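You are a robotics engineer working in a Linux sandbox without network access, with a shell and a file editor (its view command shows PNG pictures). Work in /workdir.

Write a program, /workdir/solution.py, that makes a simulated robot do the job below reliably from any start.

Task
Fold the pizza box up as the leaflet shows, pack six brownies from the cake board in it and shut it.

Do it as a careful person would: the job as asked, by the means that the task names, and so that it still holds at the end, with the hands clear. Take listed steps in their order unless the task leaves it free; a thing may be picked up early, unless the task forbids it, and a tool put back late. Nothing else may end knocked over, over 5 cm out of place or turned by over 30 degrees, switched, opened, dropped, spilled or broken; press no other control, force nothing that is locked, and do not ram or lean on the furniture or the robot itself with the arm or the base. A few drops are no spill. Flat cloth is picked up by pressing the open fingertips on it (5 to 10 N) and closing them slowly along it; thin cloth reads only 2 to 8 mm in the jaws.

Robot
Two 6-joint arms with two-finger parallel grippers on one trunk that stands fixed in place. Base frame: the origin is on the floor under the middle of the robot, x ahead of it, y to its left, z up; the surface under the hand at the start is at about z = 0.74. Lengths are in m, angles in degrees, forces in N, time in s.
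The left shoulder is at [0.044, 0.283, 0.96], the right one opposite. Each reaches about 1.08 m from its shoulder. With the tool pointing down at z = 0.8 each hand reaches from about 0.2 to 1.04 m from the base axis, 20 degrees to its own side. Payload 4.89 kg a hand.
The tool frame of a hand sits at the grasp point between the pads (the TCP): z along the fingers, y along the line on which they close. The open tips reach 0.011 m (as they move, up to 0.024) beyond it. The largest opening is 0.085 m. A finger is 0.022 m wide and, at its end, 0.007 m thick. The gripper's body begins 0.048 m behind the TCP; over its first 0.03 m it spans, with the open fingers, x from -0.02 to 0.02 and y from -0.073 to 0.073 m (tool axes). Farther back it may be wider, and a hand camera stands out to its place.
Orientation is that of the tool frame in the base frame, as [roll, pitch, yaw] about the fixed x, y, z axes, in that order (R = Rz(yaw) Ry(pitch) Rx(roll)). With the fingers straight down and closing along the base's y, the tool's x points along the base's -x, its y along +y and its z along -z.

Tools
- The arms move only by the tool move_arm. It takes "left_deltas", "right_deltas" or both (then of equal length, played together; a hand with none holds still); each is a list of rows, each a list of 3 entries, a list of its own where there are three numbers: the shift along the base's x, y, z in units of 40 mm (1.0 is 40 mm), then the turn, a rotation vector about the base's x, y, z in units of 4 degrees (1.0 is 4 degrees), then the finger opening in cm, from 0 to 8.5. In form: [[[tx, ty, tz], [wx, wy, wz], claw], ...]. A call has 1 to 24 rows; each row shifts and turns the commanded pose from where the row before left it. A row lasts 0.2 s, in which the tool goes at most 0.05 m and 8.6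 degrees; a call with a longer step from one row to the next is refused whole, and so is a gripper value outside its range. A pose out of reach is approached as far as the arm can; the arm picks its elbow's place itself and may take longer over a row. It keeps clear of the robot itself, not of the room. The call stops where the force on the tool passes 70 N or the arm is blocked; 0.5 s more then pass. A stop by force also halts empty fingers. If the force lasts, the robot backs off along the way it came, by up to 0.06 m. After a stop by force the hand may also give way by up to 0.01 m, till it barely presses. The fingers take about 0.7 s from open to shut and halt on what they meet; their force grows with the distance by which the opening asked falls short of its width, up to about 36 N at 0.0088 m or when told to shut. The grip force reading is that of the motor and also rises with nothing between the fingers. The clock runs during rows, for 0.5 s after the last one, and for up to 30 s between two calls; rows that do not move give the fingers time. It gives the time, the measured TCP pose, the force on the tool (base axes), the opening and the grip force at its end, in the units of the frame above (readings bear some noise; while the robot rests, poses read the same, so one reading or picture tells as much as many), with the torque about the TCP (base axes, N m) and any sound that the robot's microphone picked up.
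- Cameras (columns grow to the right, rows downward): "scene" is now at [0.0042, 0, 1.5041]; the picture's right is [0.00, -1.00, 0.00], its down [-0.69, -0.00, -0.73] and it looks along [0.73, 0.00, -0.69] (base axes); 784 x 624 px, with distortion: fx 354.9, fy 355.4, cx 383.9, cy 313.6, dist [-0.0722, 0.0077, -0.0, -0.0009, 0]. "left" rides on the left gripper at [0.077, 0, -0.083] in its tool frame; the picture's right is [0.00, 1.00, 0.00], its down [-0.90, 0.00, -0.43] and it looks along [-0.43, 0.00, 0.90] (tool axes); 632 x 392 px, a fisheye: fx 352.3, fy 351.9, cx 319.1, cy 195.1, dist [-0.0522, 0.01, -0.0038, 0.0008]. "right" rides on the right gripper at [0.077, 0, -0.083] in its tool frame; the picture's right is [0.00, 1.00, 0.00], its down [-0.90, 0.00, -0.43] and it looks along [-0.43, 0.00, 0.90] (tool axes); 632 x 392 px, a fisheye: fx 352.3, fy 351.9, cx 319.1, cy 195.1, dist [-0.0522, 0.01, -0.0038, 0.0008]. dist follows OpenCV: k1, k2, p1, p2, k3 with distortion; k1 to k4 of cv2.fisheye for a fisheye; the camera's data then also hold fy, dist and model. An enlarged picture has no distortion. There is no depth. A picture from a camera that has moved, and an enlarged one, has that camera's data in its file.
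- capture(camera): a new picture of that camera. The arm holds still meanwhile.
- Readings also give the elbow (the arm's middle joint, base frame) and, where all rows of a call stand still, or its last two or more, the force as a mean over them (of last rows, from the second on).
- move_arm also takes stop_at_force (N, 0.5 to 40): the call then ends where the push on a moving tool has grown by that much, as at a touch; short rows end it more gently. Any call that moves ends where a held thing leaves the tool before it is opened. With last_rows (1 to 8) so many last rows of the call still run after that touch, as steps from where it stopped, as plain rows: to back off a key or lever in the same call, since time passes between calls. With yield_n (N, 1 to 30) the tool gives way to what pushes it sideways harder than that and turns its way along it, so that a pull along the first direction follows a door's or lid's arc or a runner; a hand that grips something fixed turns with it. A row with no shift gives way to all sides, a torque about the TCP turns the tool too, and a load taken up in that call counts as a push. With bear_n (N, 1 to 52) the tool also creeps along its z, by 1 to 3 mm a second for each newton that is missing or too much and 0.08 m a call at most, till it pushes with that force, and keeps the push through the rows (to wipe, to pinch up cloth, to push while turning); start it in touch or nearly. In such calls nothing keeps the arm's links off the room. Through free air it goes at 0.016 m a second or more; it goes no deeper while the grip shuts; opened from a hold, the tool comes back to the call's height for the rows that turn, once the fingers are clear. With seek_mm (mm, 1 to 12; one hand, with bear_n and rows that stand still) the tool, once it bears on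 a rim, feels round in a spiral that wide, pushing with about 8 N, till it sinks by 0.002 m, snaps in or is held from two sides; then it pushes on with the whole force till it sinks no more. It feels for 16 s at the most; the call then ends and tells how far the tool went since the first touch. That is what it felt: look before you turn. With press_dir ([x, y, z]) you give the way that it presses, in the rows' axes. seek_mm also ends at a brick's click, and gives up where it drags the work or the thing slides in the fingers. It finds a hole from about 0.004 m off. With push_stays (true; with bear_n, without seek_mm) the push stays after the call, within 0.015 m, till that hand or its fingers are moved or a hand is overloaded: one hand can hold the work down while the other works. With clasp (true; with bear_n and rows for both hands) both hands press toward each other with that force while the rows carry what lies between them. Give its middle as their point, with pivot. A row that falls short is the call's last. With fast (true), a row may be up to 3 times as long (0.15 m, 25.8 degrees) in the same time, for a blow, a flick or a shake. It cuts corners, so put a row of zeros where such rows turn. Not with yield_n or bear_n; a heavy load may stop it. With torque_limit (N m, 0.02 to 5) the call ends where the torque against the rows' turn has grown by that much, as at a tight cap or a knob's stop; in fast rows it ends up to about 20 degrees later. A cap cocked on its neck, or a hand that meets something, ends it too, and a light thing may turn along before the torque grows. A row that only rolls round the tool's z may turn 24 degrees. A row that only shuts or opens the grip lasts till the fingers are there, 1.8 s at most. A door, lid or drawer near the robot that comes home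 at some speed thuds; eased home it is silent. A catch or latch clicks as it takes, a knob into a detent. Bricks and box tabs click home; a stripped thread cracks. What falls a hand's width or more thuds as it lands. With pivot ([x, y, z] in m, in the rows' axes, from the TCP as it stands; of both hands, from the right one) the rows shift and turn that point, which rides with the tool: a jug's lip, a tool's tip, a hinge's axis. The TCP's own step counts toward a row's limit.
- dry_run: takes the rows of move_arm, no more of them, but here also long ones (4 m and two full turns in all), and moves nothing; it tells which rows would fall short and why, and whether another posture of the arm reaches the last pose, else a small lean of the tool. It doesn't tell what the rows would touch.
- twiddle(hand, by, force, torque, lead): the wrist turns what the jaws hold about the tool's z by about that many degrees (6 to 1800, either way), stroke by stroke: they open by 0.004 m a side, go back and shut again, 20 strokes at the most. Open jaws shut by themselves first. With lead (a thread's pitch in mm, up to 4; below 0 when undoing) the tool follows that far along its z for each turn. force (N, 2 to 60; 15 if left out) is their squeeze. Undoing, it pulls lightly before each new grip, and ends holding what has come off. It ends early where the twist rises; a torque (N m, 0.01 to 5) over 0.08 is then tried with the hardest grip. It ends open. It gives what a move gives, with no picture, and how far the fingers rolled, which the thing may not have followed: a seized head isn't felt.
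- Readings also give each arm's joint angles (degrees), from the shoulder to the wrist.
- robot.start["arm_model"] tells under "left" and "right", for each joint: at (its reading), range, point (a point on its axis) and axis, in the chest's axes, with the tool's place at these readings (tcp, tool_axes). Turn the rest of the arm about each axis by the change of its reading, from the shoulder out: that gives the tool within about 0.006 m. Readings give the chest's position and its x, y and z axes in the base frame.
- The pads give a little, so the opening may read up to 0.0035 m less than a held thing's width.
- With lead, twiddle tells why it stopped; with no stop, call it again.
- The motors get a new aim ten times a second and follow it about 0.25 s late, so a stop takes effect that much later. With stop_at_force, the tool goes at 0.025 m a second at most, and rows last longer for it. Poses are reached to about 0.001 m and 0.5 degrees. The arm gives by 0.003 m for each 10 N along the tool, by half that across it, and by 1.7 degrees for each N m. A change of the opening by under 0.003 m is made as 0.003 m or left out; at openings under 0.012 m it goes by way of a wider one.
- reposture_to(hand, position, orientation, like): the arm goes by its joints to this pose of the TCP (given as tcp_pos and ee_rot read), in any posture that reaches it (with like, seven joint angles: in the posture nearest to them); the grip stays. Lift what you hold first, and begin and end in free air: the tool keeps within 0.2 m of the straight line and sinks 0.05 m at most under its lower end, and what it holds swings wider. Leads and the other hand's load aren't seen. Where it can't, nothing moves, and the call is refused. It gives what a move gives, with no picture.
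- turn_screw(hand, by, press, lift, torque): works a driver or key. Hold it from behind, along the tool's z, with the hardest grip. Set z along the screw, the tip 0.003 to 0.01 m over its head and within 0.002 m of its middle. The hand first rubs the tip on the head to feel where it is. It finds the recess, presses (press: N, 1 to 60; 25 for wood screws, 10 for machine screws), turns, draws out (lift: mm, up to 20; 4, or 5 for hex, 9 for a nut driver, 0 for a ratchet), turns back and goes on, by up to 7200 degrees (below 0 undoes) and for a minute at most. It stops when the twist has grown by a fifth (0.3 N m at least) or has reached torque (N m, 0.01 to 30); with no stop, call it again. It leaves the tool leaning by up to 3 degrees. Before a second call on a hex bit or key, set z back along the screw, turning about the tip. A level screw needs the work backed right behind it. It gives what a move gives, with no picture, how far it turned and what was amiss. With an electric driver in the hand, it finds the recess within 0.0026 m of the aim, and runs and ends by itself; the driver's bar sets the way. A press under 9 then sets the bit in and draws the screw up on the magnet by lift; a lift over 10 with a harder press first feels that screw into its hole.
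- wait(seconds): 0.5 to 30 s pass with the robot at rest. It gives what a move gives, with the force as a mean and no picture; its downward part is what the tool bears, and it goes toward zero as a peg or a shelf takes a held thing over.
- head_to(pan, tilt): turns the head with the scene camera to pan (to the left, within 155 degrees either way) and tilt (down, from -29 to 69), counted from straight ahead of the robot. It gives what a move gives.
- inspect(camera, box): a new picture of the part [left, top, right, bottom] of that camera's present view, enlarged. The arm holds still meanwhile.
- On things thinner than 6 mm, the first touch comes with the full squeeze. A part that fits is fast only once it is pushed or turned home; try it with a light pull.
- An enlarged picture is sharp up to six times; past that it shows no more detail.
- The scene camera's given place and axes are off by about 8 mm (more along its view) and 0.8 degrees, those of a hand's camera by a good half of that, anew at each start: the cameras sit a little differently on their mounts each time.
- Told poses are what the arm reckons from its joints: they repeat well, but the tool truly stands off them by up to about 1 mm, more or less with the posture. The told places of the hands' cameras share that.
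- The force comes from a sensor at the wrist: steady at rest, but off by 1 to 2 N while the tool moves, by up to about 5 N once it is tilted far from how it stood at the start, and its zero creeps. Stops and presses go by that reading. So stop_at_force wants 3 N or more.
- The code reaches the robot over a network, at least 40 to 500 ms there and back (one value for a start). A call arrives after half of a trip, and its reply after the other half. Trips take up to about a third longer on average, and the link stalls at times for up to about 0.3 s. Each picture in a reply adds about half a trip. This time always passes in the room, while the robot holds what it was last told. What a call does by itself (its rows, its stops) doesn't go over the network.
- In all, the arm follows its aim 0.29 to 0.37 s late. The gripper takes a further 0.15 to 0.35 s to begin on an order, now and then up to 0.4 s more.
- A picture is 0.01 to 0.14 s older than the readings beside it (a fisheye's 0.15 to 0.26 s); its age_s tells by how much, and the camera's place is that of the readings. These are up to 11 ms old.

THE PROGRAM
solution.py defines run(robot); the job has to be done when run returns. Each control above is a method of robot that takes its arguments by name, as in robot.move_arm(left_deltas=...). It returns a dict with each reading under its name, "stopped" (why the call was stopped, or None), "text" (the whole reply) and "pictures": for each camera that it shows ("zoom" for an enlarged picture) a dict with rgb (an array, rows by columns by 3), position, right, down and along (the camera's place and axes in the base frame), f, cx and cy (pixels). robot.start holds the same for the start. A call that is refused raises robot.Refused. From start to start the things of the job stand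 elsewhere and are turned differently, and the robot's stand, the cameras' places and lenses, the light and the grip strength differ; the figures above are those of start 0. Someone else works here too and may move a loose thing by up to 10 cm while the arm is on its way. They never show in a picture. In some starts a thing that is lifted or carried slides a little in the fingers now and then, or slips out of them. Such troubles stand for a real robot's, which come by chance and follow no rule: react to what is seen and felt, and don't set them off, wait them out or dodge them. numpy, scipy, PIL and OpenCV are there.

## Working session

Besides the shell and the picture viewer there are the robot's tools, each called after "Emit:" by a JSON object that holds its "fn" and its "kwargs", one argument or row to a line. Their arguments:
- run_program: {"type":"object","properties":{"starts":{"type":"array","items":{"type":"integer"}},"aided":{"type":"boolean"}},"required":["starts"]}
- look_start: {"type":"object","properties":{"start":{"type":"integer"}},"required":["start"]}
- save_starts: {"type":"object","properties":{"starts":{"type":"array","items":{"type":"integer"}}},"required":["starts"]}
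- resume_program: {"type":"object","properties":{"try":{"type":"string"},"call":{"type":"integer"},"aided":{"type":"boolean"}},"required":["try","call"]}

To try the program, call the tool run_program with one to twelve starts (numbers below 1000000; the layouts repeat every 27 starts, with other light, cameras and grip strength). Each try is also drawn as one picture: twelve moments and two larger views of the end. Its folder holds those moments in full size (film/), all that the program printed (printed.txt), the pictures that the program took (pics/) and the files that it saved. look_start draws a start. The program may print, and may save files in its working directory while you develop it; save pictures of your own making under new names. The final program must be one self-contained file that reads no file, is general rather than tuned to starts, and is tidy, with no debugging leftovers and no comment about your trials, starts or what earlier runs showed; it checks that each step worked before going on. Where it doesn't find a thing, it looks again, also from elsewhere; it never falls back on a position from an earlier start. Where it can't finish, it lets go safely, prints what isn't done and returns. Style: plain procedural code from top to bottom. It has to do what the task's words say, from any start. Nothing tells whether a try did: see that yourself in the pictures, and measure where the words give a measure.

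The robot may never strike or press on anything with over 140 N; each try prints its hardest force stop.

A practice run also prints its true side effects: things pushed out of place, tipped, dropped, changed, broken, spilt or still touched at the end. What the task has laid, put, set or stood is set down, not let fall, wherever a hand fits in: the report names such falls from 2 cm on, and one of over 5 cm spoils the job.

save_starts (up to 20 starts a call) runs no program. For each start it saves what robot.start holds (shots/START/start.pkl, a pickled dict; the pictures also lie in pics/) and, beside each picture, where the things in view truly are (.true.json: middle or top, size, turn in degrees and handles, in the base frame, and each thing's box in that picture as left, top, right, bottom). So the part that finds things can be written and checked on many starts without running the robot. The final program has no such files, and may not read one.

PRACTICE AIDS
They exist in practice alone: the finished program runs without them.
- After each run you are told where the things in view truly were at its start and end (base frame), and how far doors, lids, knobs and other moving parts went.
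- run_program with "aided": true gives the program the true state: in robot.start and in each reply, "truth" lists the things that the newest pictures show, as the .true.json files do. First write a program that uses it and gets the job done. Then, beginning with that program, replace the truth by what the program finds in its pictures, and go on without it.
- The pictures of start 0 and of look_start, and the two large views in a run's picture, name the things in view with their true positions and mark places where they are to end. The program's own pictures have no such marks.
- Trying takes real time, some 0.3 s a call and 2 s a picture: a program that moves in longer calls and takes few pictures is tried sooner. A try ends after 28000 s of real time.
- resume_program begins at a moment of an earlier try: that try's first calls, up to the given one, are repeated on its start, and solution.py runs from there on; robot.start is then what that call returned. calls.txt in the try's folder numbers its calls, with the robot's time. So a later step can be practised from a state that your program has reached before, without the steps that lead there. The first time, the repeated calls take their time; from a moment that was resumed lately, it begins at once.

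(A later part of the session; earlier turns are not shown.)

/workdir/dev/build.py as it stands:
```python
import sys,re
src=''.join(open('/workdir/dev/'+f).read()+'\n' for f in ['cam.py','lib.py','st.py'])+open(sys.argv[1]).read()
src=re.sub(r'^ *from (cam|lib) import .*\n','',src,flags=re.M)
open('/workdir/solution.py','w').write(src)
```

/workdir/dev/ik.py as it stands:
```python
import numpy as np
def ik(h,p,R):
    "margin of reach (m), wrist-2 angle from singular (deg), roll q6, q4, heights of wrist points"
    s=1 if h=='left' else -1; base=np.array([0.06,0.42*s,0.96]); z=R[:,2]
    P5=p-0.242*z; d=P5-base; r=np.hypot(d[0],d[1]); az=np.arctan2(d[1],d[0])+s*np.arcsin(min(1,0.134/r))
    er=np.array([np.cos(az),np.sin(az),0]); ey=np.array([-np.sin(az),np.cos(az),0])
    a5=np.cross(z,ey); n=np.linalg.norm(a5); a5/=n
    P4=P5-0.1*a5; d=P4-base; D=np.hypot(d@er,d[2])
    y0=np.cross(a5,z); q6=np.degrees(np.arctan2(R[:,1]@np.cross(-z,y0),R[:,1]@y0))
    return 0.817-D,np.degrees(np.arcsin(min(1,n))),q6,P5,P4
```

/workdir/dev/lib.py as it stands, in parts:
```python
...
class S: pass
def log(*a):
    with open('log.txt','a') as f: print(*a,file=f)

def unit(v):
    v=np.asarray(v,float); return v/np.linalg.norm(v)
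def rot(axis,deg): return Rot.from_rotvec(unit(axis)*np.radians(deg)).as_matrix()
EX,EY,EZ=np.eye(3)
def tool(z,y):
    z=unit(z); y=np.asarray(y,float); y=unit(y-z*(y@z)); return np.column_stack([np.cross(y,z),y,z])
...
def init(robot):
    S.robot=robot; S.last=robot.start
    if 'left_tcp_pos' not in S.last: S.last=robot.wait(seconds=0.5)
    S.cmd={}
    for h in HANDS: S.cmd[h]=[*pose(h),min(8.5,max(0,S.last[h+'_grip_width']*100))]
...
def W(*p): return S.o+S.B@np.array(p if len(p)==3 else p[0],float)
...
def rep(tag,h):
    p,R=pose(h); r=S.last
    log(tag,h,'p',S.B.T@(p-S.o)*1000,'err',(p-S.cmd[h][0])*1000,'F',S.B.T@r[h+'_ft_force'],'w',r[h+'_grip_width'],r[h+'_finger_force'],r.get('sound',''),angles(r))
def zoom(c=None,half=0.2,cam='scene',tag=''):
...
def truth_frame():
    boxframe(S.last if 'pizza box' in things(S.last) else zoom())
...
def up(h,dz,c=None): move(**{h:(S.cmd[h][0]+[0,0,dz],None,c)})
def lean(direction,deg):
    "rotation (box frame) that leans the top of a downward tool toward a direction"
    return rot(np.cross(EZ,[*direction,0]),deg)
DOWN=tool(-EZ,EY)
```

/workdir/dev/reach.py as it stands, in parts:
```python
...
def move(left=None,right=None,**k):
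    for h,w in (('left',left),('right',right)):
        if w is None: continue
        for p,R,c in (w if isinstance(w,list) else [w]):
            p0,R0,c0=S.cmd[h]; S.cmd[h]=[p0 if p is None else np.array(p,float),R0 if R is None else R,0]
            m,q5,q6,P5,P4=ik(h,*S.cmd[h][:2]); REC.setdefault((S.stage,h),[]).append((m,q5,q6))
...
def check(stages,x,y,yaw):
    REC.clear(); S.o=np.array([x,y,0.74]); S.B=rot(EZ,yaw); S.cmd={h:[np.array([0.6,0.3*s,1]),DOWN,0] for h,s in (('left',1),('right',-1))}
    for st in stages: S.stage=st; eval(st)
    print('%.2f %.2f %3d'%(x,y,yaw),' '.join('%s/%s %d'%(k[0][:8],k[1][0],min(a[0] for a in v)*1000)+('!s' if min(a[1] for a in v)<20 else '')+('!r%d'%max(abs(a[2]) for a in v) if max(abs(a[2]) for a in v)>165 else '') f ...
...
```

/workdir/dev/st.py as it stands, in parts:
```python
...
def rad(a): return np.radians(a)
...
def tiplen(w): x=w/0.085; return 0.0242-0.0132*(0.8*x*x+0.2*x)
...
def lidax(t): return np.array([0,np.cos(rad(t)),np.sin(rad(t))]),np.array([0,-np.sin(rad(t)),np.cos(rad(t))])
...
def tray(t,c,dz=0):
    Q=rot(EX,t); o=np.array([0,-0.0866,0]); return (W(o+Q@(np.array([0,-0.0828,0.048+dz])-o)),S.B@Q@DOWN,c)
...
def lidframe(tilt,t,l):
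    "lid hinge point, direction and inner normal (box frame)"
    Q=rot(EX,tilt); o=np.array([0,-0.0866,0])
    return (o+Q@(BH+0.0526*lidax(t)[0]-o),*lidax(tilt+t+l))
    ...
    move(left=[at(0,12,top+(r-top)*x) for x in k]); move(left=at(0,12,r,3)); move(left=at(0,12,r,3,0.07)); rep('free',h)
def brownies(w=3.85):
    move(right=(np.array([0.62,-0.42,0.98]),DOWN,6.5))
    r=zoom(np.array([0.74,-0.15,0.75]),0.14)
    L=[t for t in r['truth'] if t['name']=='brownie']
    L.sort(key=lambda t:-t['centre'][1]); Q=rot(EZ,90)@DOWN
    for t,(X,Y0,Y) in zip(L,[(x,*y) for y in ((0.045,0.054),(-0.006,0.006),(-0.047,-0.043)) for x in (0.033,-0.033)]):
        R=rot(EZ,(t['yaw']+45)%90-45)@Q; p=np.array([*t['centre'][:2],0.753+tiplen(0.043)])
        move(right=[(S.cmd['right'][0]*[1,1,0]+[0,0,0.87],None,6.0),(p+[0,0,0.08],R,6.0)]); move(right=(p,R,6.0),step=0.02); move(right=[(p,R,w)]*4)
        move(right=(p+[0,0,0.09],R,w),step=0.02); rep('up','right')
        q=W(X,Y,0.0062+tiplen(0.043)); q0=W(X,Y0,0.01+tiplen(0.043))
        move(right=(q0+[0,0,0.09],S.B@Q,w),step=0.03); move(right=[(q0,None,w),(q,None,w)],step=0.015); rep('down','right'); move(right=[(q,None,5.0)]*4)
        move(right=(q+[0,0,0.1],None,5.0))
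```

```bash
cd /workdir; grep "^Z" $(ls -d runs/* | tail -1)/log.txt | sort -s -k2,2 | cut -c1-300
```

```text
Z 0.752 40.0/3.6/0.4 39.6/2.6/-1.4
Z 0.752 40.0/2.6/0.6 39.6/2.6/-0.4
Z 0.752 39.6/2.7/1.5 39.6/2.9/-1.0
Z 0.752 42.0/3.0/0.8! 41.6/1.0/-1.1!
Z 0.752 42.0/0.0/0.4! 41.3/0.0/-0.3!
Z 0.752 40.0/2.6/1.0 39.6/1.9/-0.7
Z 0.754 42.0/0.3/-0.1! 42.0/4.8/-0.5!
Z 0.754 39.6/2.2/1.4 39.6/2.8/-1.4
Z 0.754 41.6/0.3/-0.2! 40.0/3.2/0.1
Z 0.754 40.0/2.8/1.1 39.6/2.8/-1.1
Z 0.754 40.8/3.6/-0.2! 39.2/3.2/-0.8
Z 0.754 40.8/4.9/0.2! 39.6/2.6/-0.5
Z 0.756 40.0/2.6/1.0 40.0/2.0/-0.4
Z 0.756 41.6/4.5/-0.4! 41.6/5.3/-0.3!
Z 0.756 41.6/0.7/-0.3! 45.6/1.3/-0.6!
Z 0.756 42.3/0.8/-0.4! 41.3/2.4/-1.4!
Z 0.756 42.0/0.1/-0.4! 40.4/3.9/-0.5!
Z 0.756 42.0/0.8/-0.2! 39.2/3.9/0.3
Z 0.758 42.0/0.3/-0.3! 38.4/0.1/-0.3!
Z 0.758 41.3/4.2/-0.1! 48.4/0.0/-0.1!
Z 0.758 39.6/2.1/1.4 39.6/2.2/-0.3
Z 0.758 40.0/2.6/1.6 40.0/2.5/-1.2
Z 0.758 40.8/4.2/-0.2! 48.4/0.0/-0.3!
Z 0.758 40.0/2.8/0.8 40.0/2.8/-0.7
Z 0.76 40.0/3.2/1.3 40.0/3.6/-1.1
Z 0.76 40.0/2.7/0.5 40.0/2.5/-0.6
Z 0.76 42.0/0.7/0.0! 40.0/4.3/-0.1
Z 0.76 42.0/1.0/-0.1! 43.2/1.9/-0.3!
Z 0.76 40.0/2.8/1.6 40.0/3.1/-0.5
Z 0.76 39.6/3.2/0.0 39.6/3.0/-1.7
```

```bash
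cd /workdir; cat > dev/e9.py <<'E'
def run(robot):
    init(robot); S.o=np.array([0.70,0.06,0.74]); S.B=rot(EZ,0); Q=rot(EZ,90)@DOWN
    def st(): r=S.last; return '%.1f/%.1f/%.1f%s'%(r['right_grip_width']*1000,r['right_finger_force'],r['right_ft_force'][2],'!' if r['stopped'] else '')
    L=[t for t in robot.start['truth'] if t['name']=='brownie']; L.sort(key=lambda t:-t['centre'][1])
    for t in L:
        R=rot(EZ,(t['yaw']+45)%90-45)@Q; p=np.array([*t['centre'][:2],0.754+tiplen(0.043)])
        move(right=[(S.cmd['right'][0]*[1,1,0]+[0,0,0.84],None,6.0),(p+[0,0,0.06],R,6.0)]); move(right=(p,R,5.2),step=0.02)
        for mode in range(4):
            o=[]
            if mode==0: move(right=(p,R,3.85))
            if mode==1: move(right=(p,R,3.5))
            if mode==2: move(right=[(p,R,w) for w in (4.9,4.6,4.3,4.0,3.7)])
            if mode==3: move(right=(p,R,4.1))
            o.append(st())
            for i in range(4): S.last=robot.wait(seconds=0.5); o.append(st())
            move(right=(p,R,5.2)); log('Z',mode,*o)
E
python dev/build.py dev/e9.py && echo ok
```

```text
ok
```

Emit:
{"fn": "resume_program", "kwargs": {
  "try": "038_start6",
  "call": 243,
  "aided": true
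}}

```text
start 6: the program ran to its end; ended at 727 s after 156 calls; force stops 0; side effects: none; picture: runs/041_start6/film.png
truly, at the start (base frame, m): pizza box middle [0.77, 0.167, 0.741], turned -30.0 degrees; brownie middle [0.804, -0.132, 0.76], turned -87.0 degrees; pizza box inside top [0.77, 0.168, 0.742], turned -30.0 degrees; brownie middle [0.644, -0.132, 0.76], turned -86.0 degrees; brownie middle [0.724, -0.21, 0.76], turned -91.0 degrees; brownie middle [0.804, -0.21, 0.76], turned -90.0 degrees; brownie middle [0.724, -0.132, 0.76], turned -90.0 degrees; brownie middle [0.644, -0.21, 0.76], turned -92.0 degrees; folded teal t-shirt middle [0.735, -0.399, 0.771], turned -89.0 degrees; folded teal t-shirt middle [0.745, -0.395, 0.75], turned -91.0 degrees; pizza box left side middle [0.663, 0.228, 0.741], turned to 0.0 degrees (shut 90.0, open 0.0); pizza box left back ear middle [0.719, 0.324, 0.741], turned to 0.0 degrees (shut 90.0, open 0.0); pizza box left front ear middle [0.608, 0.13, 0.741], turned to -0.0 degrees (shut 90.0, open 0.0); pizza box back wall middle [0.825, 0.264, 0.741], turned to -0.0 degrees (shut 90.0, open 0.0); cake board middle [0.724, -0.171, 0.745], turned -90.0 degrees; pizza box front wall middle [0.714, 0.07, 0.741], turned to -0.0 degrees (shut 90.0, open 0.0)
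truly, at the end (base frame, m): pizza box middle [0.701, 0.06, 0.741], turned 0.0 degrees; brownie middle [0.805, -0.132, 0.76], turned -87.0 degrees; pizza box inside top [0.701, 0.062, 0.742], turned 0.0 degrees; brownie middle [0.644, -0.133, 0.76], turned -86.0 degrees; brownie middle [0.724, -0.21, 0.76], turned -91.0 degrees; brownie middle [0.804, -0.21, 0.76], turned -90.0 degrees; brownie middle [0.724, -0.132, 0.76], turned -90.0 degrees; brownie middle [0.644, -0.21, 0.76], turned -92.0 degrees; cake board middle [0.724, -0.171, 0.745], turned -90.0 degrees; pizza box left front ear middle [0.633, -0.022, 0.768], turned to 89.6 degrees (shut 90.0, open 0.0); pizza box lid flap middle [0.703, 0.346, 0.845], turned to 64.8 degrees (shut 90.0, open 0.0); pizza box front wall middle [0.7, -0.026, 0.768], turned to 89.5 degrees (shut 90.0, open 0.0); pizza box wall top middle [0.7, -0.023, 0.794], turned to 88.1 degrees (shut 90.0, open 0.0); pizza box inner wall middle [0.7, -0.019, 0.768], turned to 91.1 degrees (shut 90.0, open 0.0); folded teal t-shirt middle [0.745, -0.395, 0.75], turned -91.0 degrees; folded teal t-shirt middle [0.735, -0.399, 0.771], turned -89.0 degrees
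truly, parts that move: pizza box left side turns from 90 (shut) to 0 (open) degrees: 0 at the start, 0 to 89.3 on the way, 89.3 at the end; pizza box left back ear turns from 90 (shut) to 0 (open) degrees: 0 at the start, 0 to 0 on the way, 0 at the end; pizza box left front ear turns from 90 (shut) to 0 (open) degrees: -0 at the start, -0 to 89.6 on the way, 89.6 at the end; pizza box back wall turns from 90 (shut) to 0 (open) degrees: -0 at the start, -0 to 18.7 on the way, 18.7 at the end; pizza box front wall turns from 90 (shut) to 0 (open) degrees: -0 at the start, -0 to 89.5 on the way, 89.5 at the end; pizza box lid flap turns from 90 (shut) to 0 (open) degrees: 64.8 at the start, 64.8 to 64.8 on the way, 64.8 at the end; pizza box lid turns from 90 (shut) to 0 (open) degrees: 4.6 at the start, 4.6 to 4.6 on the way, 4.6 at the end; pizza box left lid wing turns from 90 (shut) to 0 (open) degrees: 55 at the start, 55 to 55 on the way, 55 at the end
```

```bash
cd /workdir; grep "^Z" $(ls -d runs/* | tail -1)/log.txt | sort -s -k2,2 | cut -c1-300
```

```text
Z 0 40.0/3.0/1.1 40.0/3.0/1.7 40.0/3.2/1.1 40.0/3.6/1.1 40.0/3.1/1.0
Z 0 42.0/0.8/-0.3! 43.2/2.8/-0.3 35.2/11.2/2.8 39.2/3.9/0.9 40.4/3.7/0.5
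Z 0 39.6/3.5/0.2 39.6/3.7/0.3 39.6/2.9/0.2 39.6/3.4/0.5 39.6/3.3/0.4
Z 0 41.6/5.3/-0.1! 39.2/13.8/1.9 39.2/4.0/-0.3 48.0/0.0/-0.3 37.6/17.0/-0.6
Z 0 40.8/5.2/0.1! 39.6/2.0/0.4 39.6/2.3/0.4 39.6/1.8/0.5 39.6/1.9/0.4
Z 0 39.6/3.7/2.0 39.6/4.0/2.5 39.6/3.7/2.3 39.6/3.4/2.5 39.6/3.6/2.1
Z 1 37.2/5.6/2.2 37.6/6.5/3.1 37.6/6.5/3.5 37.6/6.6/2.6 37.6/6.6/2.3
Z 1 37.2/5.4/-0.1 37.2/5.2/-0.3 37.2/5.4/-0.2 37.2/5.3/-0.5 37.2/5.5/-0.5
Z 1 37.6/6.4/3.6 37.6/6.6/3.0 37.6/6.1/2.3 37.6/6.0/2.0 37.6/6.1/3.1
Z 1 37.6/4.7/0.6 37.6/6.6/2.6 37.6/5.7/0.6 37.6/5.4/2.3 37.6/6.4/0.9
Z 1 37.2/5.3/2.9 37.2/5.5/2.1 37.2/5.1/3.6 37.2/5.4/2.5 37.2/5.8/3.1
Z 1 37.6/6.6/-0.1 37.6/6.4/-0.2 37.6/5.8/-0.2 37.6/5.9/-0.3 37.6/6.1/-0.2
Z 2 38.0/1.8/0.2 38.8/3.5/-0.2 38.8/3.2/0.1 38.8/3.4/0.0 38.8/3.2/0.0
Z 2 34.8/13.7/3.3 37.6/6.2/0.6 36.4/0.2/-0.1 38.4/3.2/0.1 38.4/2.5/-0.2
Z 2 38.8/3.3/0.7! 38.4/3.1/0.3 38.4/3.0/0.7 38.4/3.2/0.4 38.4/2.5/0.5
Z 2 38.0/6.6/0.1! 40.4/10.2/0.6 40.0/0.1/-0.1 34.8/14.5/1.0 37.6/5.4/0.7
Z 2 40.8/0.1/-0.5! 34.0/0.0/0.6 36.4/10.6/0.6 37.6/4.3/0.8 39.2/3.4/1.0
Z 2 39.2/2.8/0.6 38.8/3.6/0.4 38.8/3.8/0.6 38.8/3.8/0.4 38.8/3.8/0.3
Z 3 41.3/1.7/0.5 41.3/1.7/0.7 41.3/1.5/0.5 41.3/1.5/0.8 41.3/1.2/0.6
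Z 3 41.3/0.5/-0.7! 41.6/0.5/-0.5 41.6/1.5/-0.7 41.6/0.9/-0.7 41.6/1.1/-0.7
Z 3 41.6/0.1/-0.3! 42.0/0.6/-0.1 42.0/0.8/-0.4 42.0/0.6/-0.5 42.0/0.8/-0.8
Z 3 41.6/0.0/-0.5! 42.0/1.0/-0.6 42.0/0.9/-0.7 42.0/0.7/-0.3 42.0/1.0/-0.4
Z 3 41.3/0.8/0.3 41.6/1.1/0.1 41.3/0.8/0.2 41.6/1.4/0.5 41.3/0.5/0.0
Z 3 41.6/1.5/0.9 41.6/2.0/0.7 41.6/1.4/0.6 41.6/1.6/0.4 41.6/1.5/0.5
```

```bash
cd /workdir; cat > dev/e9.py <<'E'
def run(robot):
    init(robot); S.o=np.array([0.70,0.06,0.74]); S.B=rot(EZ,0); Q=rot(EZ,90)@DOWN
    def st(): r=S.last; return '%.1f/%.1f/%.1f%s'%(r['right_grip_width']*1000,r['right_finger_force'],r['right_ft_force'][2],'!' if r['stopped'] else '')
    L=[t for t in robot.start['truth'] if t['name']=='brownie']; L.sort(key=lambda t:-t['centre'][1])
    for t,w in zip(L,(3.4,3.25,3.1,2.9,2.6,2.0)):
        R=rot(EZ,(t['yaw']+45)%90-45)@Q; p=np.array([*t['centre'][:2],0.754+tiplen(0.043)])
        move(right=[(S.cmd['right'][0]*[1,1,0]+[0,0,0.84],None,6.0),(p+[0,0,0.06],R,6.0)]); move(right=(p,R,5.6),step=0.02)
        o=[]; move(right=(p,R,w)); o.append(st())
        move(right=(p+[0,0,0.01],R,w),step=0.005); o.append(st()); S.last=robot.wait(seconds=8); o.append(st()); move(right=(p,R,w),step=0.005)
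        move(right=(p,R,5.2)); log('Z',w,t['centre'],*o)
    move(right=[(p+[0,0,0.1],R,5.2),(np.array([0.62,-0.42,0.98]),DOWN,6.5)])
    r=zoom(np.array([0.724,-0.17,0.75]),0.11); log([t for t in r['truth'] if t['name']=='brownie'])
E
python dev/build.py dev/e9.py && echo ok
```

```text
ok
```

Emit:
{"fn": "resume_program", "kwargs": {
  "try": "038_start6",
  "call": 243,
  "aided": true
}}

```text
start 6: the program ran to its end; ended at 602 s after 45 calls; force stops 0; side effects: brownie broken; brownie broken; picture: runs/042_start6/film.png
truly, at the start (base frame, m): pizza box middle [0.77, 0.167, 0.741], turned -30.0 degrees; brownie middle [0.804, -0.132, 0.76], turned -87.0 degrees; pizza box inside top [0.77, 0.168, 0.742], turned -30.0 degrees; brownie middle [0.644, -0.132, 0.76], turned -86.0 degrees; brownie middle [0.724, -0.21, 0.76], turned -91.0 degrees; brownie middle [0.804, -0.21, 0.76], turned -90.0 degrees; brownie middle [0.724, -0.132, 0.76], turned -90.0 degrees; brownie middle [0.644, -0.21, 0.76], turned -92.0 degrees; folded teal t-shirt middle [0.735, -0.399, 0.771], turned -89.0 degrees; folded teal t-shirt middle [0.745, -0.395, 0.75], turned -91.0 degrees; pizza box left side middle [0.663, 0.228, 0.741], turned to 0.0 degrees (shut 90.0, open 0.0); pizza box left back ear middle [0.719, 0.324, 0.741], turned to 0.0 degrees (shut 90.0, open 0.0); pizza box left front ear middle [0.608, 0.13, 0.741], turned to -0.0 degrees (shut 90.0, open 0.0); pizza box back wall middle [0.825, 0.264, 0.741], turned to -0.0 degrees (shut 90.0, open 0.0); cake board middle [0.724, -0.171, 0.745], turned -90.0 degrees; pizza box front wall middle [0.714, 0.07, 0.741], turned to -0.0 degrees (shut 90.0, open 0.0)
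truly, at the end (base frame, m): pizza box middle [0.701, 0.06, 0.741], turned 0.0 degrees; brownie middle [0.804, -0.132, 0.76], turned -87.0 degrees; pizza box inside top [0.701, 0.062, 0.742], turned 0.0 degrees; brownie middle [0.644, -0.132, 0.76], turned -86.0 degrees; brownie middle [0.725, -0.21, 0.76], turned -91.0 degrees; brownie middle [0.805, -0.21, 0.76], turned -90.0 degrees; brownie middle [0.724, -0.132, 0.76], turned -90.0 degrees; brownie middle [0.645, -0.21, 0.76], turned -92.0 degrees; pizza box lid flap middle [0.703, 0.346, 0.845], turned to 64.8 degrees (shut 90.0, open 0.0); folded teal t-shirt middle [0.735, -0.399, 0.771], turned -89.0 degrees; folded teal t-shirt middle [0.745, -0.395, 0.75], turned -91.0 degrees; pizza box lid middle [0.703, 0.27, 0.79], turned to 4.6 degrees (shut 90.0, open 0.0); pizza box left lid wing middle [0.598, 0.268, 0.807], turned to 55.0 degrees (shut 90.0, open 0.0); pizza box right lid wing middle [0.807, 0.266, 0.807], turned to 55.1 degrees (shut 90.0, open 0.0); cake board middle [0.724, -0.171, 0.745], turned -90.0 degrees; pizza box back wall middle [0.702, 0.171, 0.75], turned to 18.7 degrees (shut 90.0, open 0.0)
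truly, parts that move: pizza box left side turns from 90 (shut) to 0 (open) degrees: 0 at the start, 0 to 89.3 on the way, 89.3 at the end; pizza box left back ear turns from 90 (shut) to 0 (open) degrees: 0 at the start, 0 to 0 on the way, 0 at the end; pizza box left front ear turns from 90 (shut) to 0 (open) degrees: -0 at the start, -0 to 89.6 on the way, 89.6 at the end; pizza box back wall turns from 90 (shut) to 0 (open) degrees: -0 at the start, -0 to 18.7 on the way, 18.7 at the end; pizza box front wall turns from 90 (shut) to 0 (open) degrees: -0 at the start, -0 to 89.5 on the way, 89.5 at the end; pizza box lid flap turns from 90 (shut) to 0 (open) degrees: 64.8 at the start, 64.8 to 64.8 on the way, 64.8 at the end; pizza box lid turns from 90 (shut) to 0 (open) degrees: 4.6 at the start, 4.6 to 4.6 on the way, 4.6 at the end; pizza box left lid wing turns from 90 (shut) to 0 (open) degrees: 55 at the start, 55 to 55 on the way, 55 at the end
```

```bash
cd /workdir; cat $(ls -d runs/* | tail -1)/log.txt | cut -c1-1300; ls $(ls -d runs/* | tail -1)/pics | tail -2
```

```text
Z 3.4 [0.804, -0.132, 0.76] 36.4/9.6/1.8 36.9/7.9/-0.8 36.9/6.9/-0.8
Z 3.25 [0.644, -0.132, 0.76] 36.0/9.2/3.2 36.0/9.3/-0.9 36.0/9.1/-1.3
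Z 3.1 [0.724, -0.132, 0.76] 35.2/10.0/2.5 34.8/10.6/-0.9 34.8/10.3/-0.6
Z 2.9 [0.724, -0.21, 0.76] 33.2/15.0/3.2 33.5/11.3/-0.8 33.5/11.8/-0.9
Z 2.6 [0.804, -0.21, 0.76] 32.8/12.6/2.5 30.8/12.1/-1.0 30.8/12.2/-1.0
Z 2.0 [0.644, -0.21, 0.76] 30.8/19.3/3.2 29.1/17.0/-1.5 29.1/16.5/-1.8
ZOOM  {'lid flap': 64.8, 'lid': 4.6, 'left lid wing': 55.0, 'right lid wing': 55.1, 'back wall': 18.7} [[0.701, 0.06, 0.741], 0.0, 0]
[{'name': 'brownie', 'centre': [0.804, -0.132, 0.76], 'size': [0.044, 0.044, 0.02], 'yaw': -87.0, 'tilt': 0, 'foot_top_z': [0.75, 0.77]}, {'name': 'brownie', 'centre': [0.644, -0.132, 0.76], 'size': [0.044, 0.044, 0.02], 'yaw': -86.0, 'tilt': 0, 'foot_top_z': [0.75, 0.77]}, {'name': 'brownie', 'centre': [0.725, -0.21, 0.76], 'size': [0.044, 0.044, 0.02], 'yaw': -91.0, 'tilt': 0, 'foot_top_z': [0.75, 0.77]}, {'name': 'brownie', 'centre': [0.805, -0.21, 0.76], 'size': [0.044, 0.044, 0.02], 'yaw': -90.0, 'tilt': 0, 'foot_top_z': [0.75, 0.77]}, {'name': 'brownie', 'centre': [0.724, -0.132, 0.76], 'size': [0.044, 0.044, 0.02], 'yaw': -90.0, 'tilt': 0, 'foot_top_z': [0.75, 0.77]}, {'name': 'brownie', 'centre': [0.645, -0.21, 0.76], 'size': [0.044, 0.044, 0.02], 'yaw': -92.0, 'tilt': 0, 'foot_top_z': [0.75, 0.77]}]
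345_zoom.json
345_zoom.png
```

View /workdir/runs/042_start6/pics/345_zoom.png

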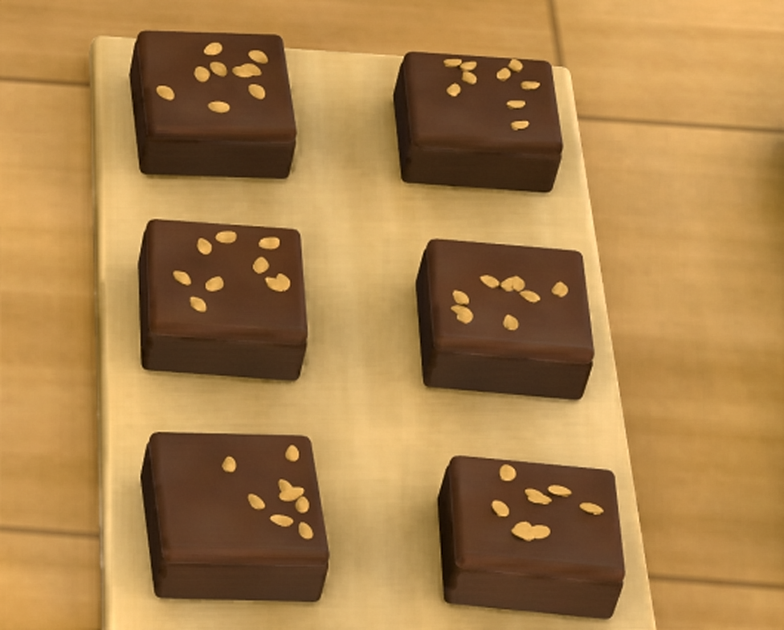

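```bash
cd /workdir
sed -i 's/def brownies(w=3.85)/def brownies(w=3.5)/; s/move(right=\[(p,R,w)\]\*4)$/move(right=(p,R,w))/' dev/st.py; grep -n "move(right=(p,R,6.0)" dev/st.py | cut -c1-250
cat >> dev/st.py <<'E'
def palm(t,l,s,X,phi,tilt,off=0):
    "open left hand: X is where the far fingertip is, the near one lies on the lid's back"
    H,u,n=lidframe(0,t,l); d=np.cos(rad(phi))*EX+np.sin(rad(phi))*n
    z=np.array([0,-np.sin(rad(tilt)),-np.cos(rad(tilt))]); z=unit(z-d*(z@d)); R=tool(z,d)
    near=H+u*s+EX*(X-0.085*d[0])-n*(0.001+off+0.011*abs(R[:,0]@n))
    return (W(near+d*0.0425-z*0.011),S.B@R,8.5)
def near_wing(l,s,X):
    H,u,n=lidframe(0,90,l); R=lean((0,-1),15)@lean((-1,0),25)@DOWN
    return (W(H+u*s+n*0.03+EX*X+R[:,0]*0.011-R[:,2]*TIP),S.B@R,0)
def close1(t0=19,l0=5):
    def both(tag): rep(tag,'left'); rep(tag,'right')
    p,R,c=palm(t0-7,l0,0.142,0.0425,0,55)
    move(left=[(W(0,0.40,0.22),R,c),(p+S.B@[0,0.06,0.02],R,c),(p,R,c)],right=(near_wing(25,0.11,-0.16)[0]+[0,0,0.05],*near_wing(25,0.11,-0.16)[1:]))
    move(left=[palm(t,l0+(t-t0)*0.15,0.142,0.0425,0,55) for t in np.arange(t0,81,5)]); rep('80','left'); zoom(W(0,0.1,0.1),0.18)
    move(left=[palm(80+10*k,15+10*k,0.142-0.032*k,0.0425+0.08*k,0,55) for k in np.linspace(0,1,6)[1:]]); rep('115','left')
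    move(left=palm(90,25,0.11,0.122,21,55),right=near_wing(25,0.11,-0.122),step=0.015,turn=4); zoom(W(0,0.05,0.1),0.15); both('out')
    move(left=palm(90,25,0.11,0.09,21,55),right=near_wing(25,0.11,-0.09),step=0.005); zoom(W(0,0.05,0.1),0.15); both('in')
    for la,lb in ((25,45),(45,65)):
        L=np.linspace(la,lb,8)[1:]
        move(left=[palm(90,l,0.11,0.09,21,min(55,90-l)) for l in L],right=[near_wing(l,0.11,-0.09) for l in L]); zoom(W(0,0.03,0.08),0.13); both('l%d'%lb)
def shoe(l,f):
    H,u,n=lidframe(0,90,l); d,m=lidax(90+l+f); R=lean((0,-1),15)@rot(EZ,90)@DOWN
    P=H+u*0.1623; P=P+d*min(0.032,(P[2]-0.066)/-d[2])-m*0.001
    return (W(P+R[:,0]*0.011-R[:,2]*TIP),S.B@R,0)
def close2():
    def both(tag): rep(tag,'left'); rep(tag,'right')
    move(left=palm(90,65,0.11,0.11,21,25),right=near_wing(65,0.11,-0.115),step=0.006)
    move(left=[palm(90,65,0.11,0.115,0,25),palm(90,70,0.075,0.0425,0,25)],step=0.01,turn=4); zoom(W(0,0.03,0.08),0.13); both('level')
    p,R,c=shoe(70,50); move(right=[(W(-0.15,-0.13,0.16),None,0),(p+S.B@[0,-0.02,0.03],R,c),(p,R,c)])
    move(right=[shoe(70,f) for f in np.arange(55,109,6)]); zoom(W(0,-0.04,0.06),0.1); both('shoe')
    L=np.linspace(70,78,6)[1:]
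    move(left=[palm(90,l,0.075,0.0425,0,25) for l in L],right=[shoe(l,179-l) for l in L]); zoom(W(0,-0.04,0.06),0.1); both('dip')
    move(right=[(S.cmd['right'][0]+S.B@[0,-0.03,0.005],None,0),(S.cmd['right'][0]+S.B@[-0.05,-0.15,0.1],None,0)],step=0.02); zoom(W(0,-0.04,0.06),0.1); both('off')
    move(left=[palm(90,l,s,0.0425,0,25) for l,s in ((80,0.1),(83,0.125),(86,0.13),(89,0.13))],step=0.005); rep('89','left'); log(S.last['text'][-200:])
    move(left=[(None,None,None)]*6,bear_n=10,press_dir=[0,0,-1]); rep('home','left'); log([l for l in S.last['text'].splitlines() if 'heard' in l]); zoom(W(0,0,0.04),0.13)
    up('left',0.02); up('left',0.15); S.robot.wait(seconds=5); zoom(W(0,0,0.04),0.13)
E
cat > dev/e8.py <<'E'
def run(robot):
    init(robot); zoom(np.array([0.74,0.19,0.76])); S.o=np.array([0.72,0.19,0.74]); S.B=rot(EZ,8); S.cmd['right']=list(tray(0,0))
    S.o[:2]=(0.70,0.06); S.B=rot(EZ,0); move(right=tray(0,0),step=0.015,turn=3)
    move(right=[tray(0,3)]*2); move(right=tray(0,3,0.08)); brownies(); move(right=(np.array([0.62,-0.2,0.98]),DOWN,0)); zoom(W(0,0.1,0.05),0.2)
    close1(); close2()
E
python dev/build.py dev/e8.py && echo ok; python - <<'E'
import sys; sys.argv=['x']
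exec(open('/workdir/dev/reach.py').read().split("if __name__")[0])
class Rb:
    def wait(self,**k): pass
S.robot=Rb()
for x,y in ((0.70,-0.04),(0.70,0.06),(0.70,0.157),(0.735,0.157)): check(['close1()','close2()'],x,y,0)
E
```

```text
199:        move(right=[(S.cmd['right'][0]*[1,1,0]+[0,0,0.87],None,6.0),(p+[0,0,0.08],R,6.0)]); move(right=(p,R,6.0),step=0.02); move(right=(p,R,w))
ok
0.70 -0.04   0 close2()/l 29
0.70 0.06   0 
0.70 0.16   0 
0.73 0.16   0 
```

Emit:
{"fn": "resume_program", "kwargs": {
  "try": "036_start6",
  "call": 236,
  "aided": true
}}

```text
start 6: the program ran to its end; ended at 649 s after 86 calls; force stops 0; side effects: none; picture: runs/043_start6/film.png
truly, at the start (base frame, m): pizza box middle [0.77, 0.167, 0.741], turned -30.0 degrees; brownie middle [0.804, -0.132, 0.76], turned -87.0 degrees; pizza box inside top [0.77, 0.168, 0.742], turned -30.0 degrees; brownie middle [0.644, -0.132, 0.76], turned -86.0 degrees; brownie middle [0.724, -0.21, 0.76], turned -91.0 degrees; brownie middle [0.804, -0.21, 0.76], turned -90.0 degrees; brownie middle [0.724, -0.132, 0.76], turned -90.0 degrees; brownie middle [0.644, -0.21, 0.76], turned -92.0 degrees; folded teal t-shirt middle [0.735, -0.399, 0.771], turned -89.0 degrees; folded teal t-shirt middle [0.745, -0.395, 0.75], turned -91.0 degrees; pizza box left side middle [0.663, 0.228, 0.741], turned to 0.0 degrees (shut 90.0, open 0.0); pizza box left back ear middle [0.719, 0.324, 0.741], turned to 0.0 degrees (shut 90.0, open 0.0); pizza box left front ear middle [0.608, 0.13, 0.741], turned to -0.0 degrees (shut 90.0, open 0.0); pizza box back wall middle [0.825, 0.264, 0.741], turned to -0.0 degrees (shut 90.0, open 0.0); cake board middle [0.724, -0.171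, 0.745], turned -90.0 degrees; pizza box front wall middle [0.714, 0.07, 0.741], turned to -0.0 degrees (shut 90.0, open 0.0)
truly, at the end (base frame, m): pizza box middle [0.702, 0.003, 0.741], turned -1.0 degrees; pizza box inside top [0.702, 0.004, 0.742], turned -1.0 degrees; brownie middle [0.668, 0.058, 0.752], turned -90.0 degrees; brownie middle [0.735, 0.01, 0.752], turned -90.0 degrees; pizza box lid flap middle [0.702, -0.072, 0.816], turned to 95.6 degrees (shut 90.0, open 0.0); pizza box wall top middle [0.702, -0.08, 0.794], turned to 88.0 degrees (shut 90.0, open 0.0); pizza box lid middle [0.702, 0.009, 0.816], turned to 73.7 degrees (shut 90.0, open 0.0); pizza box left front ear middle [0.634, -0.08, 0.768], turned to 89.6 degrees (shut 90.0, open 0.0); pizza box front wall middle [0.702, -0.083, 0.768], turned to 89.4 degrees (shut 90.0, open 0.0); pizza box inner wall middle [0.702, -0.077, 0.768], turned to 91.2 degrees (shut 90.0, open 0.0); cake board middle [0.724, -0.171, 0.745], turned -90.0 degrees; pizza box left lid wing middle [0.609, 0.001, 0.797], turned to 87.7 degrees (shut 90.0, open 0.0); pizza box right lid wing middle [0.795, 0.0, 0.797], turned to 87.5 degrees (shut 90.0, open 0.0); pizza box right front ear middle [0.769, -0.081, 0.768], turned to 89.6 degrees (shut 90.0, open 0.0); pizza box back wall middle [0.703, 0.088, 0.768], turned to 90.5 degrees (shut 90.0, open 0.0); pizza box left back ear middle [0.635, 0.085, 0.768], turned to 92.6 degrees (shut 90.0, open 0.0)
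truly, parts that move: pizza box left side turns from 90 (shut) to 0 (open) degrees: 0 at the start, 0 to 89.3 on the way, 89.3 at the end; pizza box left back ear turns from 90 (shut) to 0 (open) degrees: 0 at the start, 0 to 92.6 on the way, 92.6 at the end; pizza box left front ear turns from 90 (shut) to 0 (open) degrees: -0 at the start, -0 to 89.6 on the way, 89.6 at the end; pizza box back wall turns from 90 (shut) to 0 (open) degrees: -0 at the start, -0 to 90.6 on the way, 90.5 at the end; pizza box front wall turns from 90 (shut) to 0 (open) degrees: -0 at the start, -0 to 89.5 on the way, 89.4 at the end; pizza box wall top turns from 90 (shut) to 0 (open) degrees: 89.6 at the start, 88 to 89.6 on the way, 88 at the end; pizza box inner wall turns from 90 (shut) to 0 (open) degrees: 90.9 at the start, 90.9 to 91.2 on the way, 91.2 at the end; pizza box right front ear turns from 90 (shut) to 0 (open) degrees: 89.6 at the start, 89.6 to 89.6 on the way, 89.6 at the end
```

```bash
cd /workdir; X="wt|iw|fw|lfe|rfe" ./l zoom 3: | cut -c1-240
```

```text
/workdir/runs/043_start6 12
up right p [ 102.9 -191.4  123.1]  F [-0.4 -0.2 -0.5] w 0.0376 6.4  {lf: 64.7, rs: 89.3, box: ([0.0, 0.0, 1.0], 0.0, 0)}
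down right p [31.9 54.1 27. ]  F [ 0.3 -0.7 -0.6] w 0.0376 5.8  {rbe: 92.2, bw: 19.4, rs: 89.3, lbe: 91.6, ls: 89.3, box: ([0.0, 0.0, 1.0], 0.0, 0)}
up right p [ -56.9 -191.9  123.5]  F [-0.2 -0.4 -0.7] w 0.0376 5.5  {lf: 64.7, ls: 89.3, box: ([0.0, 0.0, 1.0], 0.0, 0)}
down right p [-33.7  53.9  26.7]  F [ 0.3 -1.6  0.6] w 0.0376 6.0  {lbe: 91.6, bw: 19.4, ls: 89.3, rbe: 92.2, rs: 89.3, box: ([0.0, 0.0, 1.0], 0.0, 0)}
up right p [  23.2 -191.8  123.4]  F [ 0.3 -0.7 -0.8] w 0.0376 5.9  {lf: 64.7, rs: 89.3, box: ([0.0, 0.0, 1.0], 0.0, 0)}
down right p [32.7  6.7 26.8]  F [ 0.  -0.7 -0.1] w 0.0376 5.9  {rs: 89.3, rbe: 92.2, bw: 19.4, lbe: 91.6, box: ([0.0, 0.0, 1.0], 0.0, 0)}
up right p [  23.2 -269.3  123.1]  F [-0.3 -0.4 -0.4] w 0.0376 6.1  {lf: 64.7, box: ([0.0, 0.0, 1.0], 0.0, 0)}
down right p [-33.6   7.1  26.5]  F [-0.1 -1.1 -0.9] w 0.0376 5.9  {ls: 89.3, lbe: 91.6, bw: 19.4, rbe: 92.2, box: ([0.0, 0.0, 1.0], 0.0, 0)}
up right p [ 102.5 -268.9  122.8]  F [-0.5 -0.6 -0.8] w 0.0372 7.0  {lf: 64.7, box: ([0.0, 0.0, 1.0], 0.0, 0)}
down right p [ 32.  -41.5  26.4]  F [-0.8 -1.   1.3] w 0.0372 6.9  {rs: 89.3, rbe: 92.2, ls: 89.3, box: ([0.0, 0.0, 1.0], 0.0, 0)}
up right p [ -57.2 -268.3  122.6]  F [ 0.2 -0.4 -0.9] w 0.0376 6.3  {lf: 64.7, box: ([0.0, 0.0, 1.0], 0.0, 0)}
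down right p [-34.  -41.5  26.2]  F [-0.1 -1.8  1.7] w 0.0376 6.3  {ls: 89.3, lbe: 91.6, rs: 89.3, box: ([0.0, 0.0, 1.0], 0.0, 0)}
80 left p [ -0.5 104.  201.3]  F [1.1 1.6 0.4] w 0.0853 0.2  {lf: 64.7, l: 14.1, llw: 55.0, rlw: 55.1, bw: 79.0, lbe: 91.6, rbe: 92.2, ls: 89.3, box: ([0.0, 0.0, 1.0], 0.0, 0)}
115 left p [ 79.7  51.  161.2]  F [ 0.4  1.9 -0.1] w 0.0853 0.1  {rlw: 55.1, l: 23.8, lf: 64.6, llw: 55.0, rbe: 92.1, rs: 89.3, bw: 90.5, box: ([1.0, -1.0, 1.0], -1.0, 0)}
out left p [ 85.9  36.5 154.8]  F [ 0.4  0.8 -0.6] w 0.0853 0.1  {rlw: 55.1, llw: 55.0, l: 22.2, lf: 64.6, rbe: 92.1, rs: 89.3, ls: 89.3, bw: 90.5, lbe: 91.5, box: ([2.0, -2.0, 1.0], -2.0, 0)}
out right p [-143.9    8.7  157.6]  F [-0.3 -0.4  0.4] w 0.0 16.3  {rlw: 55.1, llw: 55.0, l: 22.2, lf: 64.6, rbe: 92.1, rs: 89.3, ls: 89.3, bw: 90.5, lbe: 91.5, box: ([2.0, -2.0, 1.0], -2.0, 0)}
in left p [ 54.2  36.6 155. ]  F [ 5.1  1.6 -1. ] w 0.0856 0.2  {llw: 103.5, rlw: 83.7, l: 20.9, lf: 64.6, ls: 89.3, rbe: 92.1, rs: 89.3, bw: 90.5, lbe: 91.5, box: ([-7.0, -6.0, 1.0], -2.0, 0)}
in right p [-112.4    8.8  158.1]  F [-3.  -2.   1.4] w 0.0 15.8  {llw: 103.5, rlw: 83.7, l: 20.9, lf: 64.6, ls: 89.3, rbe: 92.1, rs: 89.3, bw: 90.5, lbe: 91.5, box: ([-7.0, -6.0, 1.0], -2.0, 0)}
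l45 left p [ 54.1   5.8 129.9]  F [2.5 1.  0. ] w 0.0853 0.1  {llw: 103.6, rlw: 85.0, l: 41.3, lf: 64.6, ls: 89.3, rs: 89.1, rbe: 92.1, box: ([-5.0, -6.0, 1.0], -3.0, 0)}
l45 right p [-111.9  -16.4  127.7]  F [-2.5 -1.6  1.4] w 0.0 16.2  {llw: 103.6, rlw: 85.0, l: 41.3, lf: 64.6, ls: 89.3, rs: 89.1, rbe: 92.1, box: ([-5.0, -6.0, 1.0], -3.0, 0)}
l65 left p [ 54.3 -15.2  97.7]  F [ 2.4 -0.1  2.2] w 0.0853 0.0  {llw: 100.3, rlw: 87.3, l: 62.1, ls: 89.3, rs: 89.1, lf: 64.6, box: ([-4.0, -6.0, 1.0], -3.0, 0)}
l65 right p [-112.4  -29.8   90.2]  F [-2.2 -1.3  0.3] w 0.0 16.2  {llw: 100.3, rlw: 87.3, l: 62.1, ls: 89.3, rs: 89.1, lf: 64.6, box: ([-4.0, -6.0, 1.0], -3.0, 0)}
level left p [-0.7 20.8 92.6]  F [1.4 0.4 1.4] w 0.0853 0.1  {l: 66.8, llw: 87.5, ls: 89.3, bw: 90.5, rlw: 87.4, lbe: 91.5, lf: 64.6, rbe: 92.1, box: ([0.0, -7.0, 1.0], -3.0, 0)}
level right p [-136.3  -29.7   90.1]  F [ 0.1 -0.8  0. ] w 0.0 16.5  {l: 66.8, llw: 87.5, ls: 89.3, bw: 90.5, rlw: 87.4, lbe: 91.5, lf: 64.6, rbe: 92.1, box: ([0.0, -7.0, 1.0], -3.0, 0)}
shoe left p [-0.9 20.6 92.3]  F [0.9 0.6 0.8] w 0.0853 0.1  {lf: 114.3, l: 67.4, bw: 90.4, llw: 87.5, rlw: 87.4, lbe: 91.5, box: ([0.0, -7.0, 1.0], -3.0, 0)}
shoe right p [ -1.5 -88.5  98. ]  F [-0.1 -2.8  0.3] w 0.0 16.3  {lf: 114.3, l: 67.4, bw: 90.4, llw: 87.5, rlw: 87.4, lbe: 91.5, box: ([0.0, -7.0, 1.0], -3.0, 0)}
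dip left p [-1.1 18.3 85.8]  F [0.  1.4 5.9] w 0.0853 0.1  {lf: 114.1, l: 73.0, bw: 90.4, llw: 87.6, rlw: 87.5, box: ([0.0, -7.0, 1.0], -3.0, 0)}
dip right p [ -1.3 -90.7  86.6]  F [ 0.8 -2.  -1.3] w 0.0 16.1  {lf: 114.1, l: 73.0, bw: 90.4, llw: 87.6, rlw: 87.5, box: ([0.0, -7.0, 1.0], -3.0, 0)}
off left p [-1.  18.  85.1]  F [0.5 1.  4.6] w 0.0856 0.1  {l: 73.9, bw: 90.4, llw: 87.7, lf: 95.4, rlw: 87.5, lbe: 91.5, rbe: 92.1, ls: 89.3, rs: 89.1, box: ([0.0, -7.0, 1.0], -3.0, 0)}
off right p [ -51.7 -240.5  187.3]  F [ 0.  -0.6 -0.5] w 0.0 16.4  {l: 73.9, bw: 90.4, llw: 87.7, lf: 95.4, rlw: 87.5, lbe: 91.5, rbe: 92.1, ls: 89.3, rs: 89.1, box: ([0.0, -7.0, 1.0], -3.0, 0)}
89 left p [  0.3 -36.   85.7]  F [-2.1  9.6 29.5] w 0.0856 0.8  {l: 73.7, bw: 90.6, lf: 95.6, llw: 87.7, rlw: 87.5, lbe: 92.6, rbe: 92.6, ls: 89.3, box: ([2.0, -55.0, 1.0], -1.0, 0)}
ts allow a turn about the tools z of: [100.0, -250.0]
chest position: [-0.0006, 0.0002, 0.96]
chest axes: [[1.0, 0.0, 0.0007], [0.0, 1.0, -0.0002], [-0.0007, 0.0002, 1.0]]
head pan, tilt: [5.5, 46.2]
home left p [ -0.4 -37.9  86. ]  F [0.9 3.5 9.4] w 0.0856 0.4  {l: 73.7, bw: 90.5, lf: 95.6, llw: 87.7, rlw: 87.5, lbe: 92.6, rbe: 92.7, ls: 89.3, box: ([2.0, -57.0, 1.0], -1.0, 0)}
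[]
  SHORT left 0.0048
```

View /workdir/o.jpg

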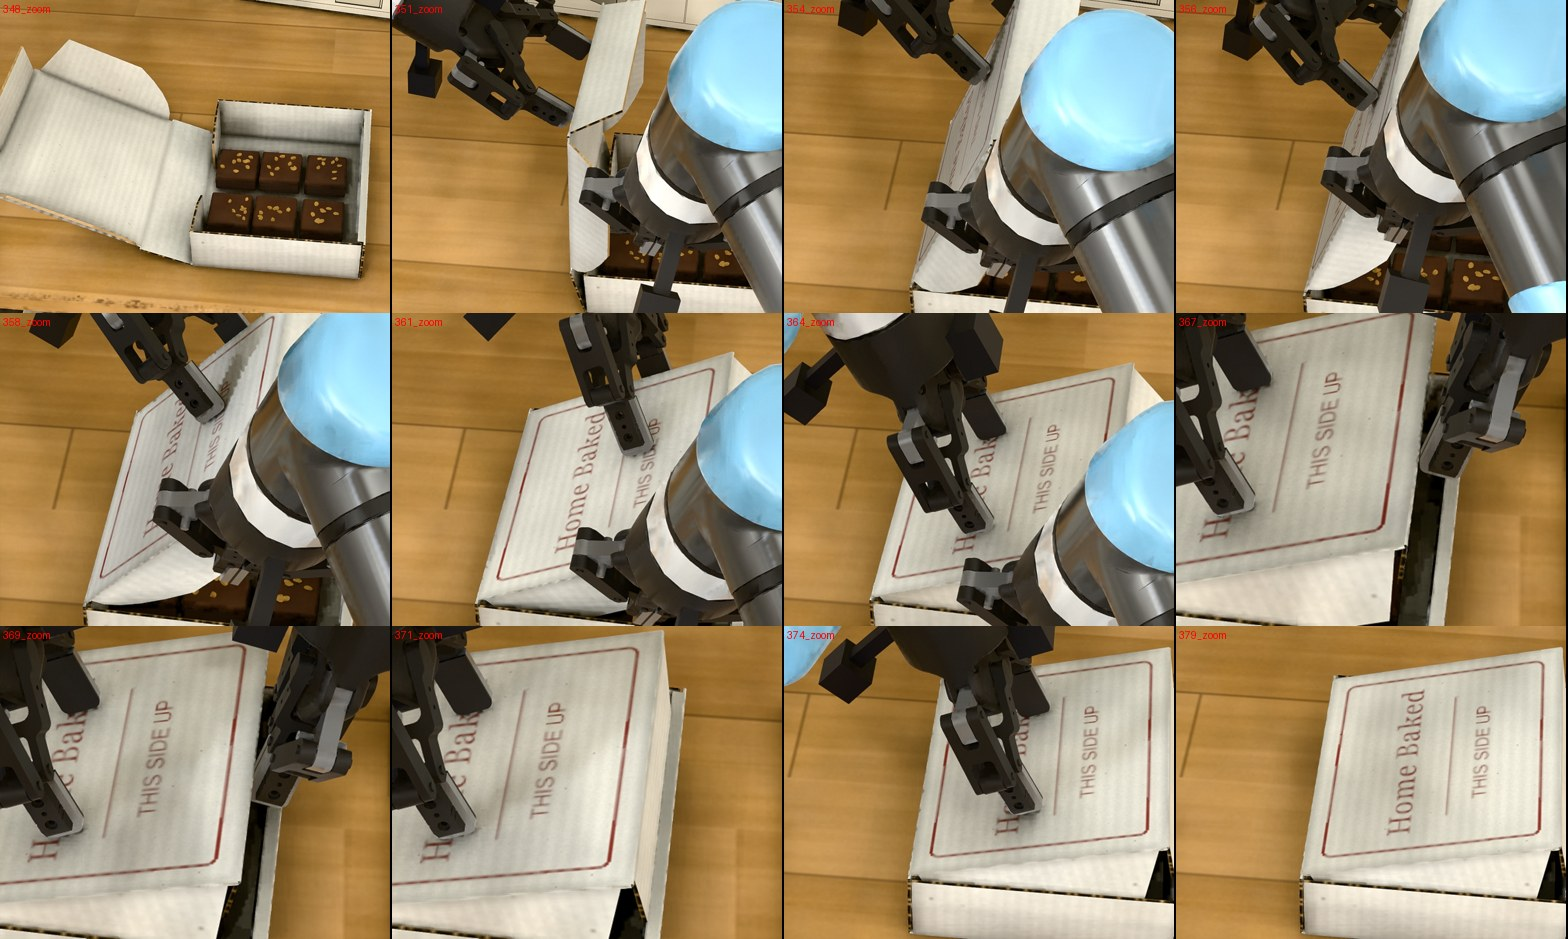

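```bash
cd /workdir
awk '$1>=295{printf "%s:%s ",$1,$4}' runs/043_start6/calls.txt; python - <<'E'
s=open('/workdir/dev/st.py').read()
a=s.index('def close2')
s=s[:a]+'''def close2():
    def both(tag): rep(tag,'left'); rep(tag,'right')
    move(left=palm(90,65,0.11,0.115,21,25),right=near_wing(65,0.11,-0.115),step=0.006)
    move(left=palm(90,65,0.11,0.115,21,25,0.05),right=(W(-0.15,-0.13,0.16),None,0)); S.robot.wait(seconds=3); zoom(W(0,0.03,0.08),0.13); both('free'); truth_frame()
    move(left=[palm(90,60,0.1,0.0425,0,25,0.03),palm(90,72,0.1,0.0425,0,25)],step=0.01,turn=4); both('level')
    p,R,c=shoe(70,50); move(right=[(p+S.B@[0,-0.02,0.03],R,c),(p,R,c)])
    move(right=[shoe(70,f) for f in np.arange(55,110,6)]); zoom(W(0,-0.04,0.06),0.1); both('shoe')
    L=np.linspace(70,80,6)[1:]
    move(left=[palm(90,l+2+0.2*(l-70),0.1,0.0425,0,25) for l in L],right=[shoe(l,179-l) for l in L]); zoom(W(0,-0.04,0.06),0.1); both('dip')
    move(right=[(S.cmd['right'][0]+S.B@[0,-0.03,0.005],None,0),(S.cmd['right'][0]+S.B@[-0.05,-0.15,0.1],None,0)],step=0.02); zoom(W(0,-0.04,0.06),0.1); both('off')
    move(left=[palm(90,l,0.1,0.0425,0,25) for l in (86,88,90)],step=0.005); rep('90','left'); log([l for l in S.last['text'].splitlines() if 'heard' in l])
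    move(left=[(None,None,None)]*8,bear_n=12,press_dir=[0,0,-1]); rep('home','left'); log([l for l in S.last['text'].splitlines() if 'heard' in l]); zoom(W(0,0,0.04),0.13)
    up('left',0.02); up('left',0.15); S.robot.wait(seconds=10); zoom(W(0,0,0.04),0.13); rep('end','left')
'''
open('/workdir/dev/st.py','w').write(s)
E
cat > dev/e9.py <<'E'
def run(robot):
    init(robot); S.o=np.array([0.70,0.06,0.74]); S.B=rot(EZ,0)
    close2()
E
python dev/build.py dev/e9.py && echo ok
```

```text
295:move_arm 296:inspect 297:move_arm 298:move_arm 299:inspect 300:move_arm 301:inspect 302:move_arm 303:inspect 304:move_arm 305:inspect 306:move_arm 307:move_arm 308:inspect 309:move_arm 310:move_arm 311:inspect 312:move_arm 313:inspect 314:move_arm 315:inspect 316:move_arm 317:move_arm 318:inspect 319:move_arm 320:move_arm 321:wait 322:inspect ok
```

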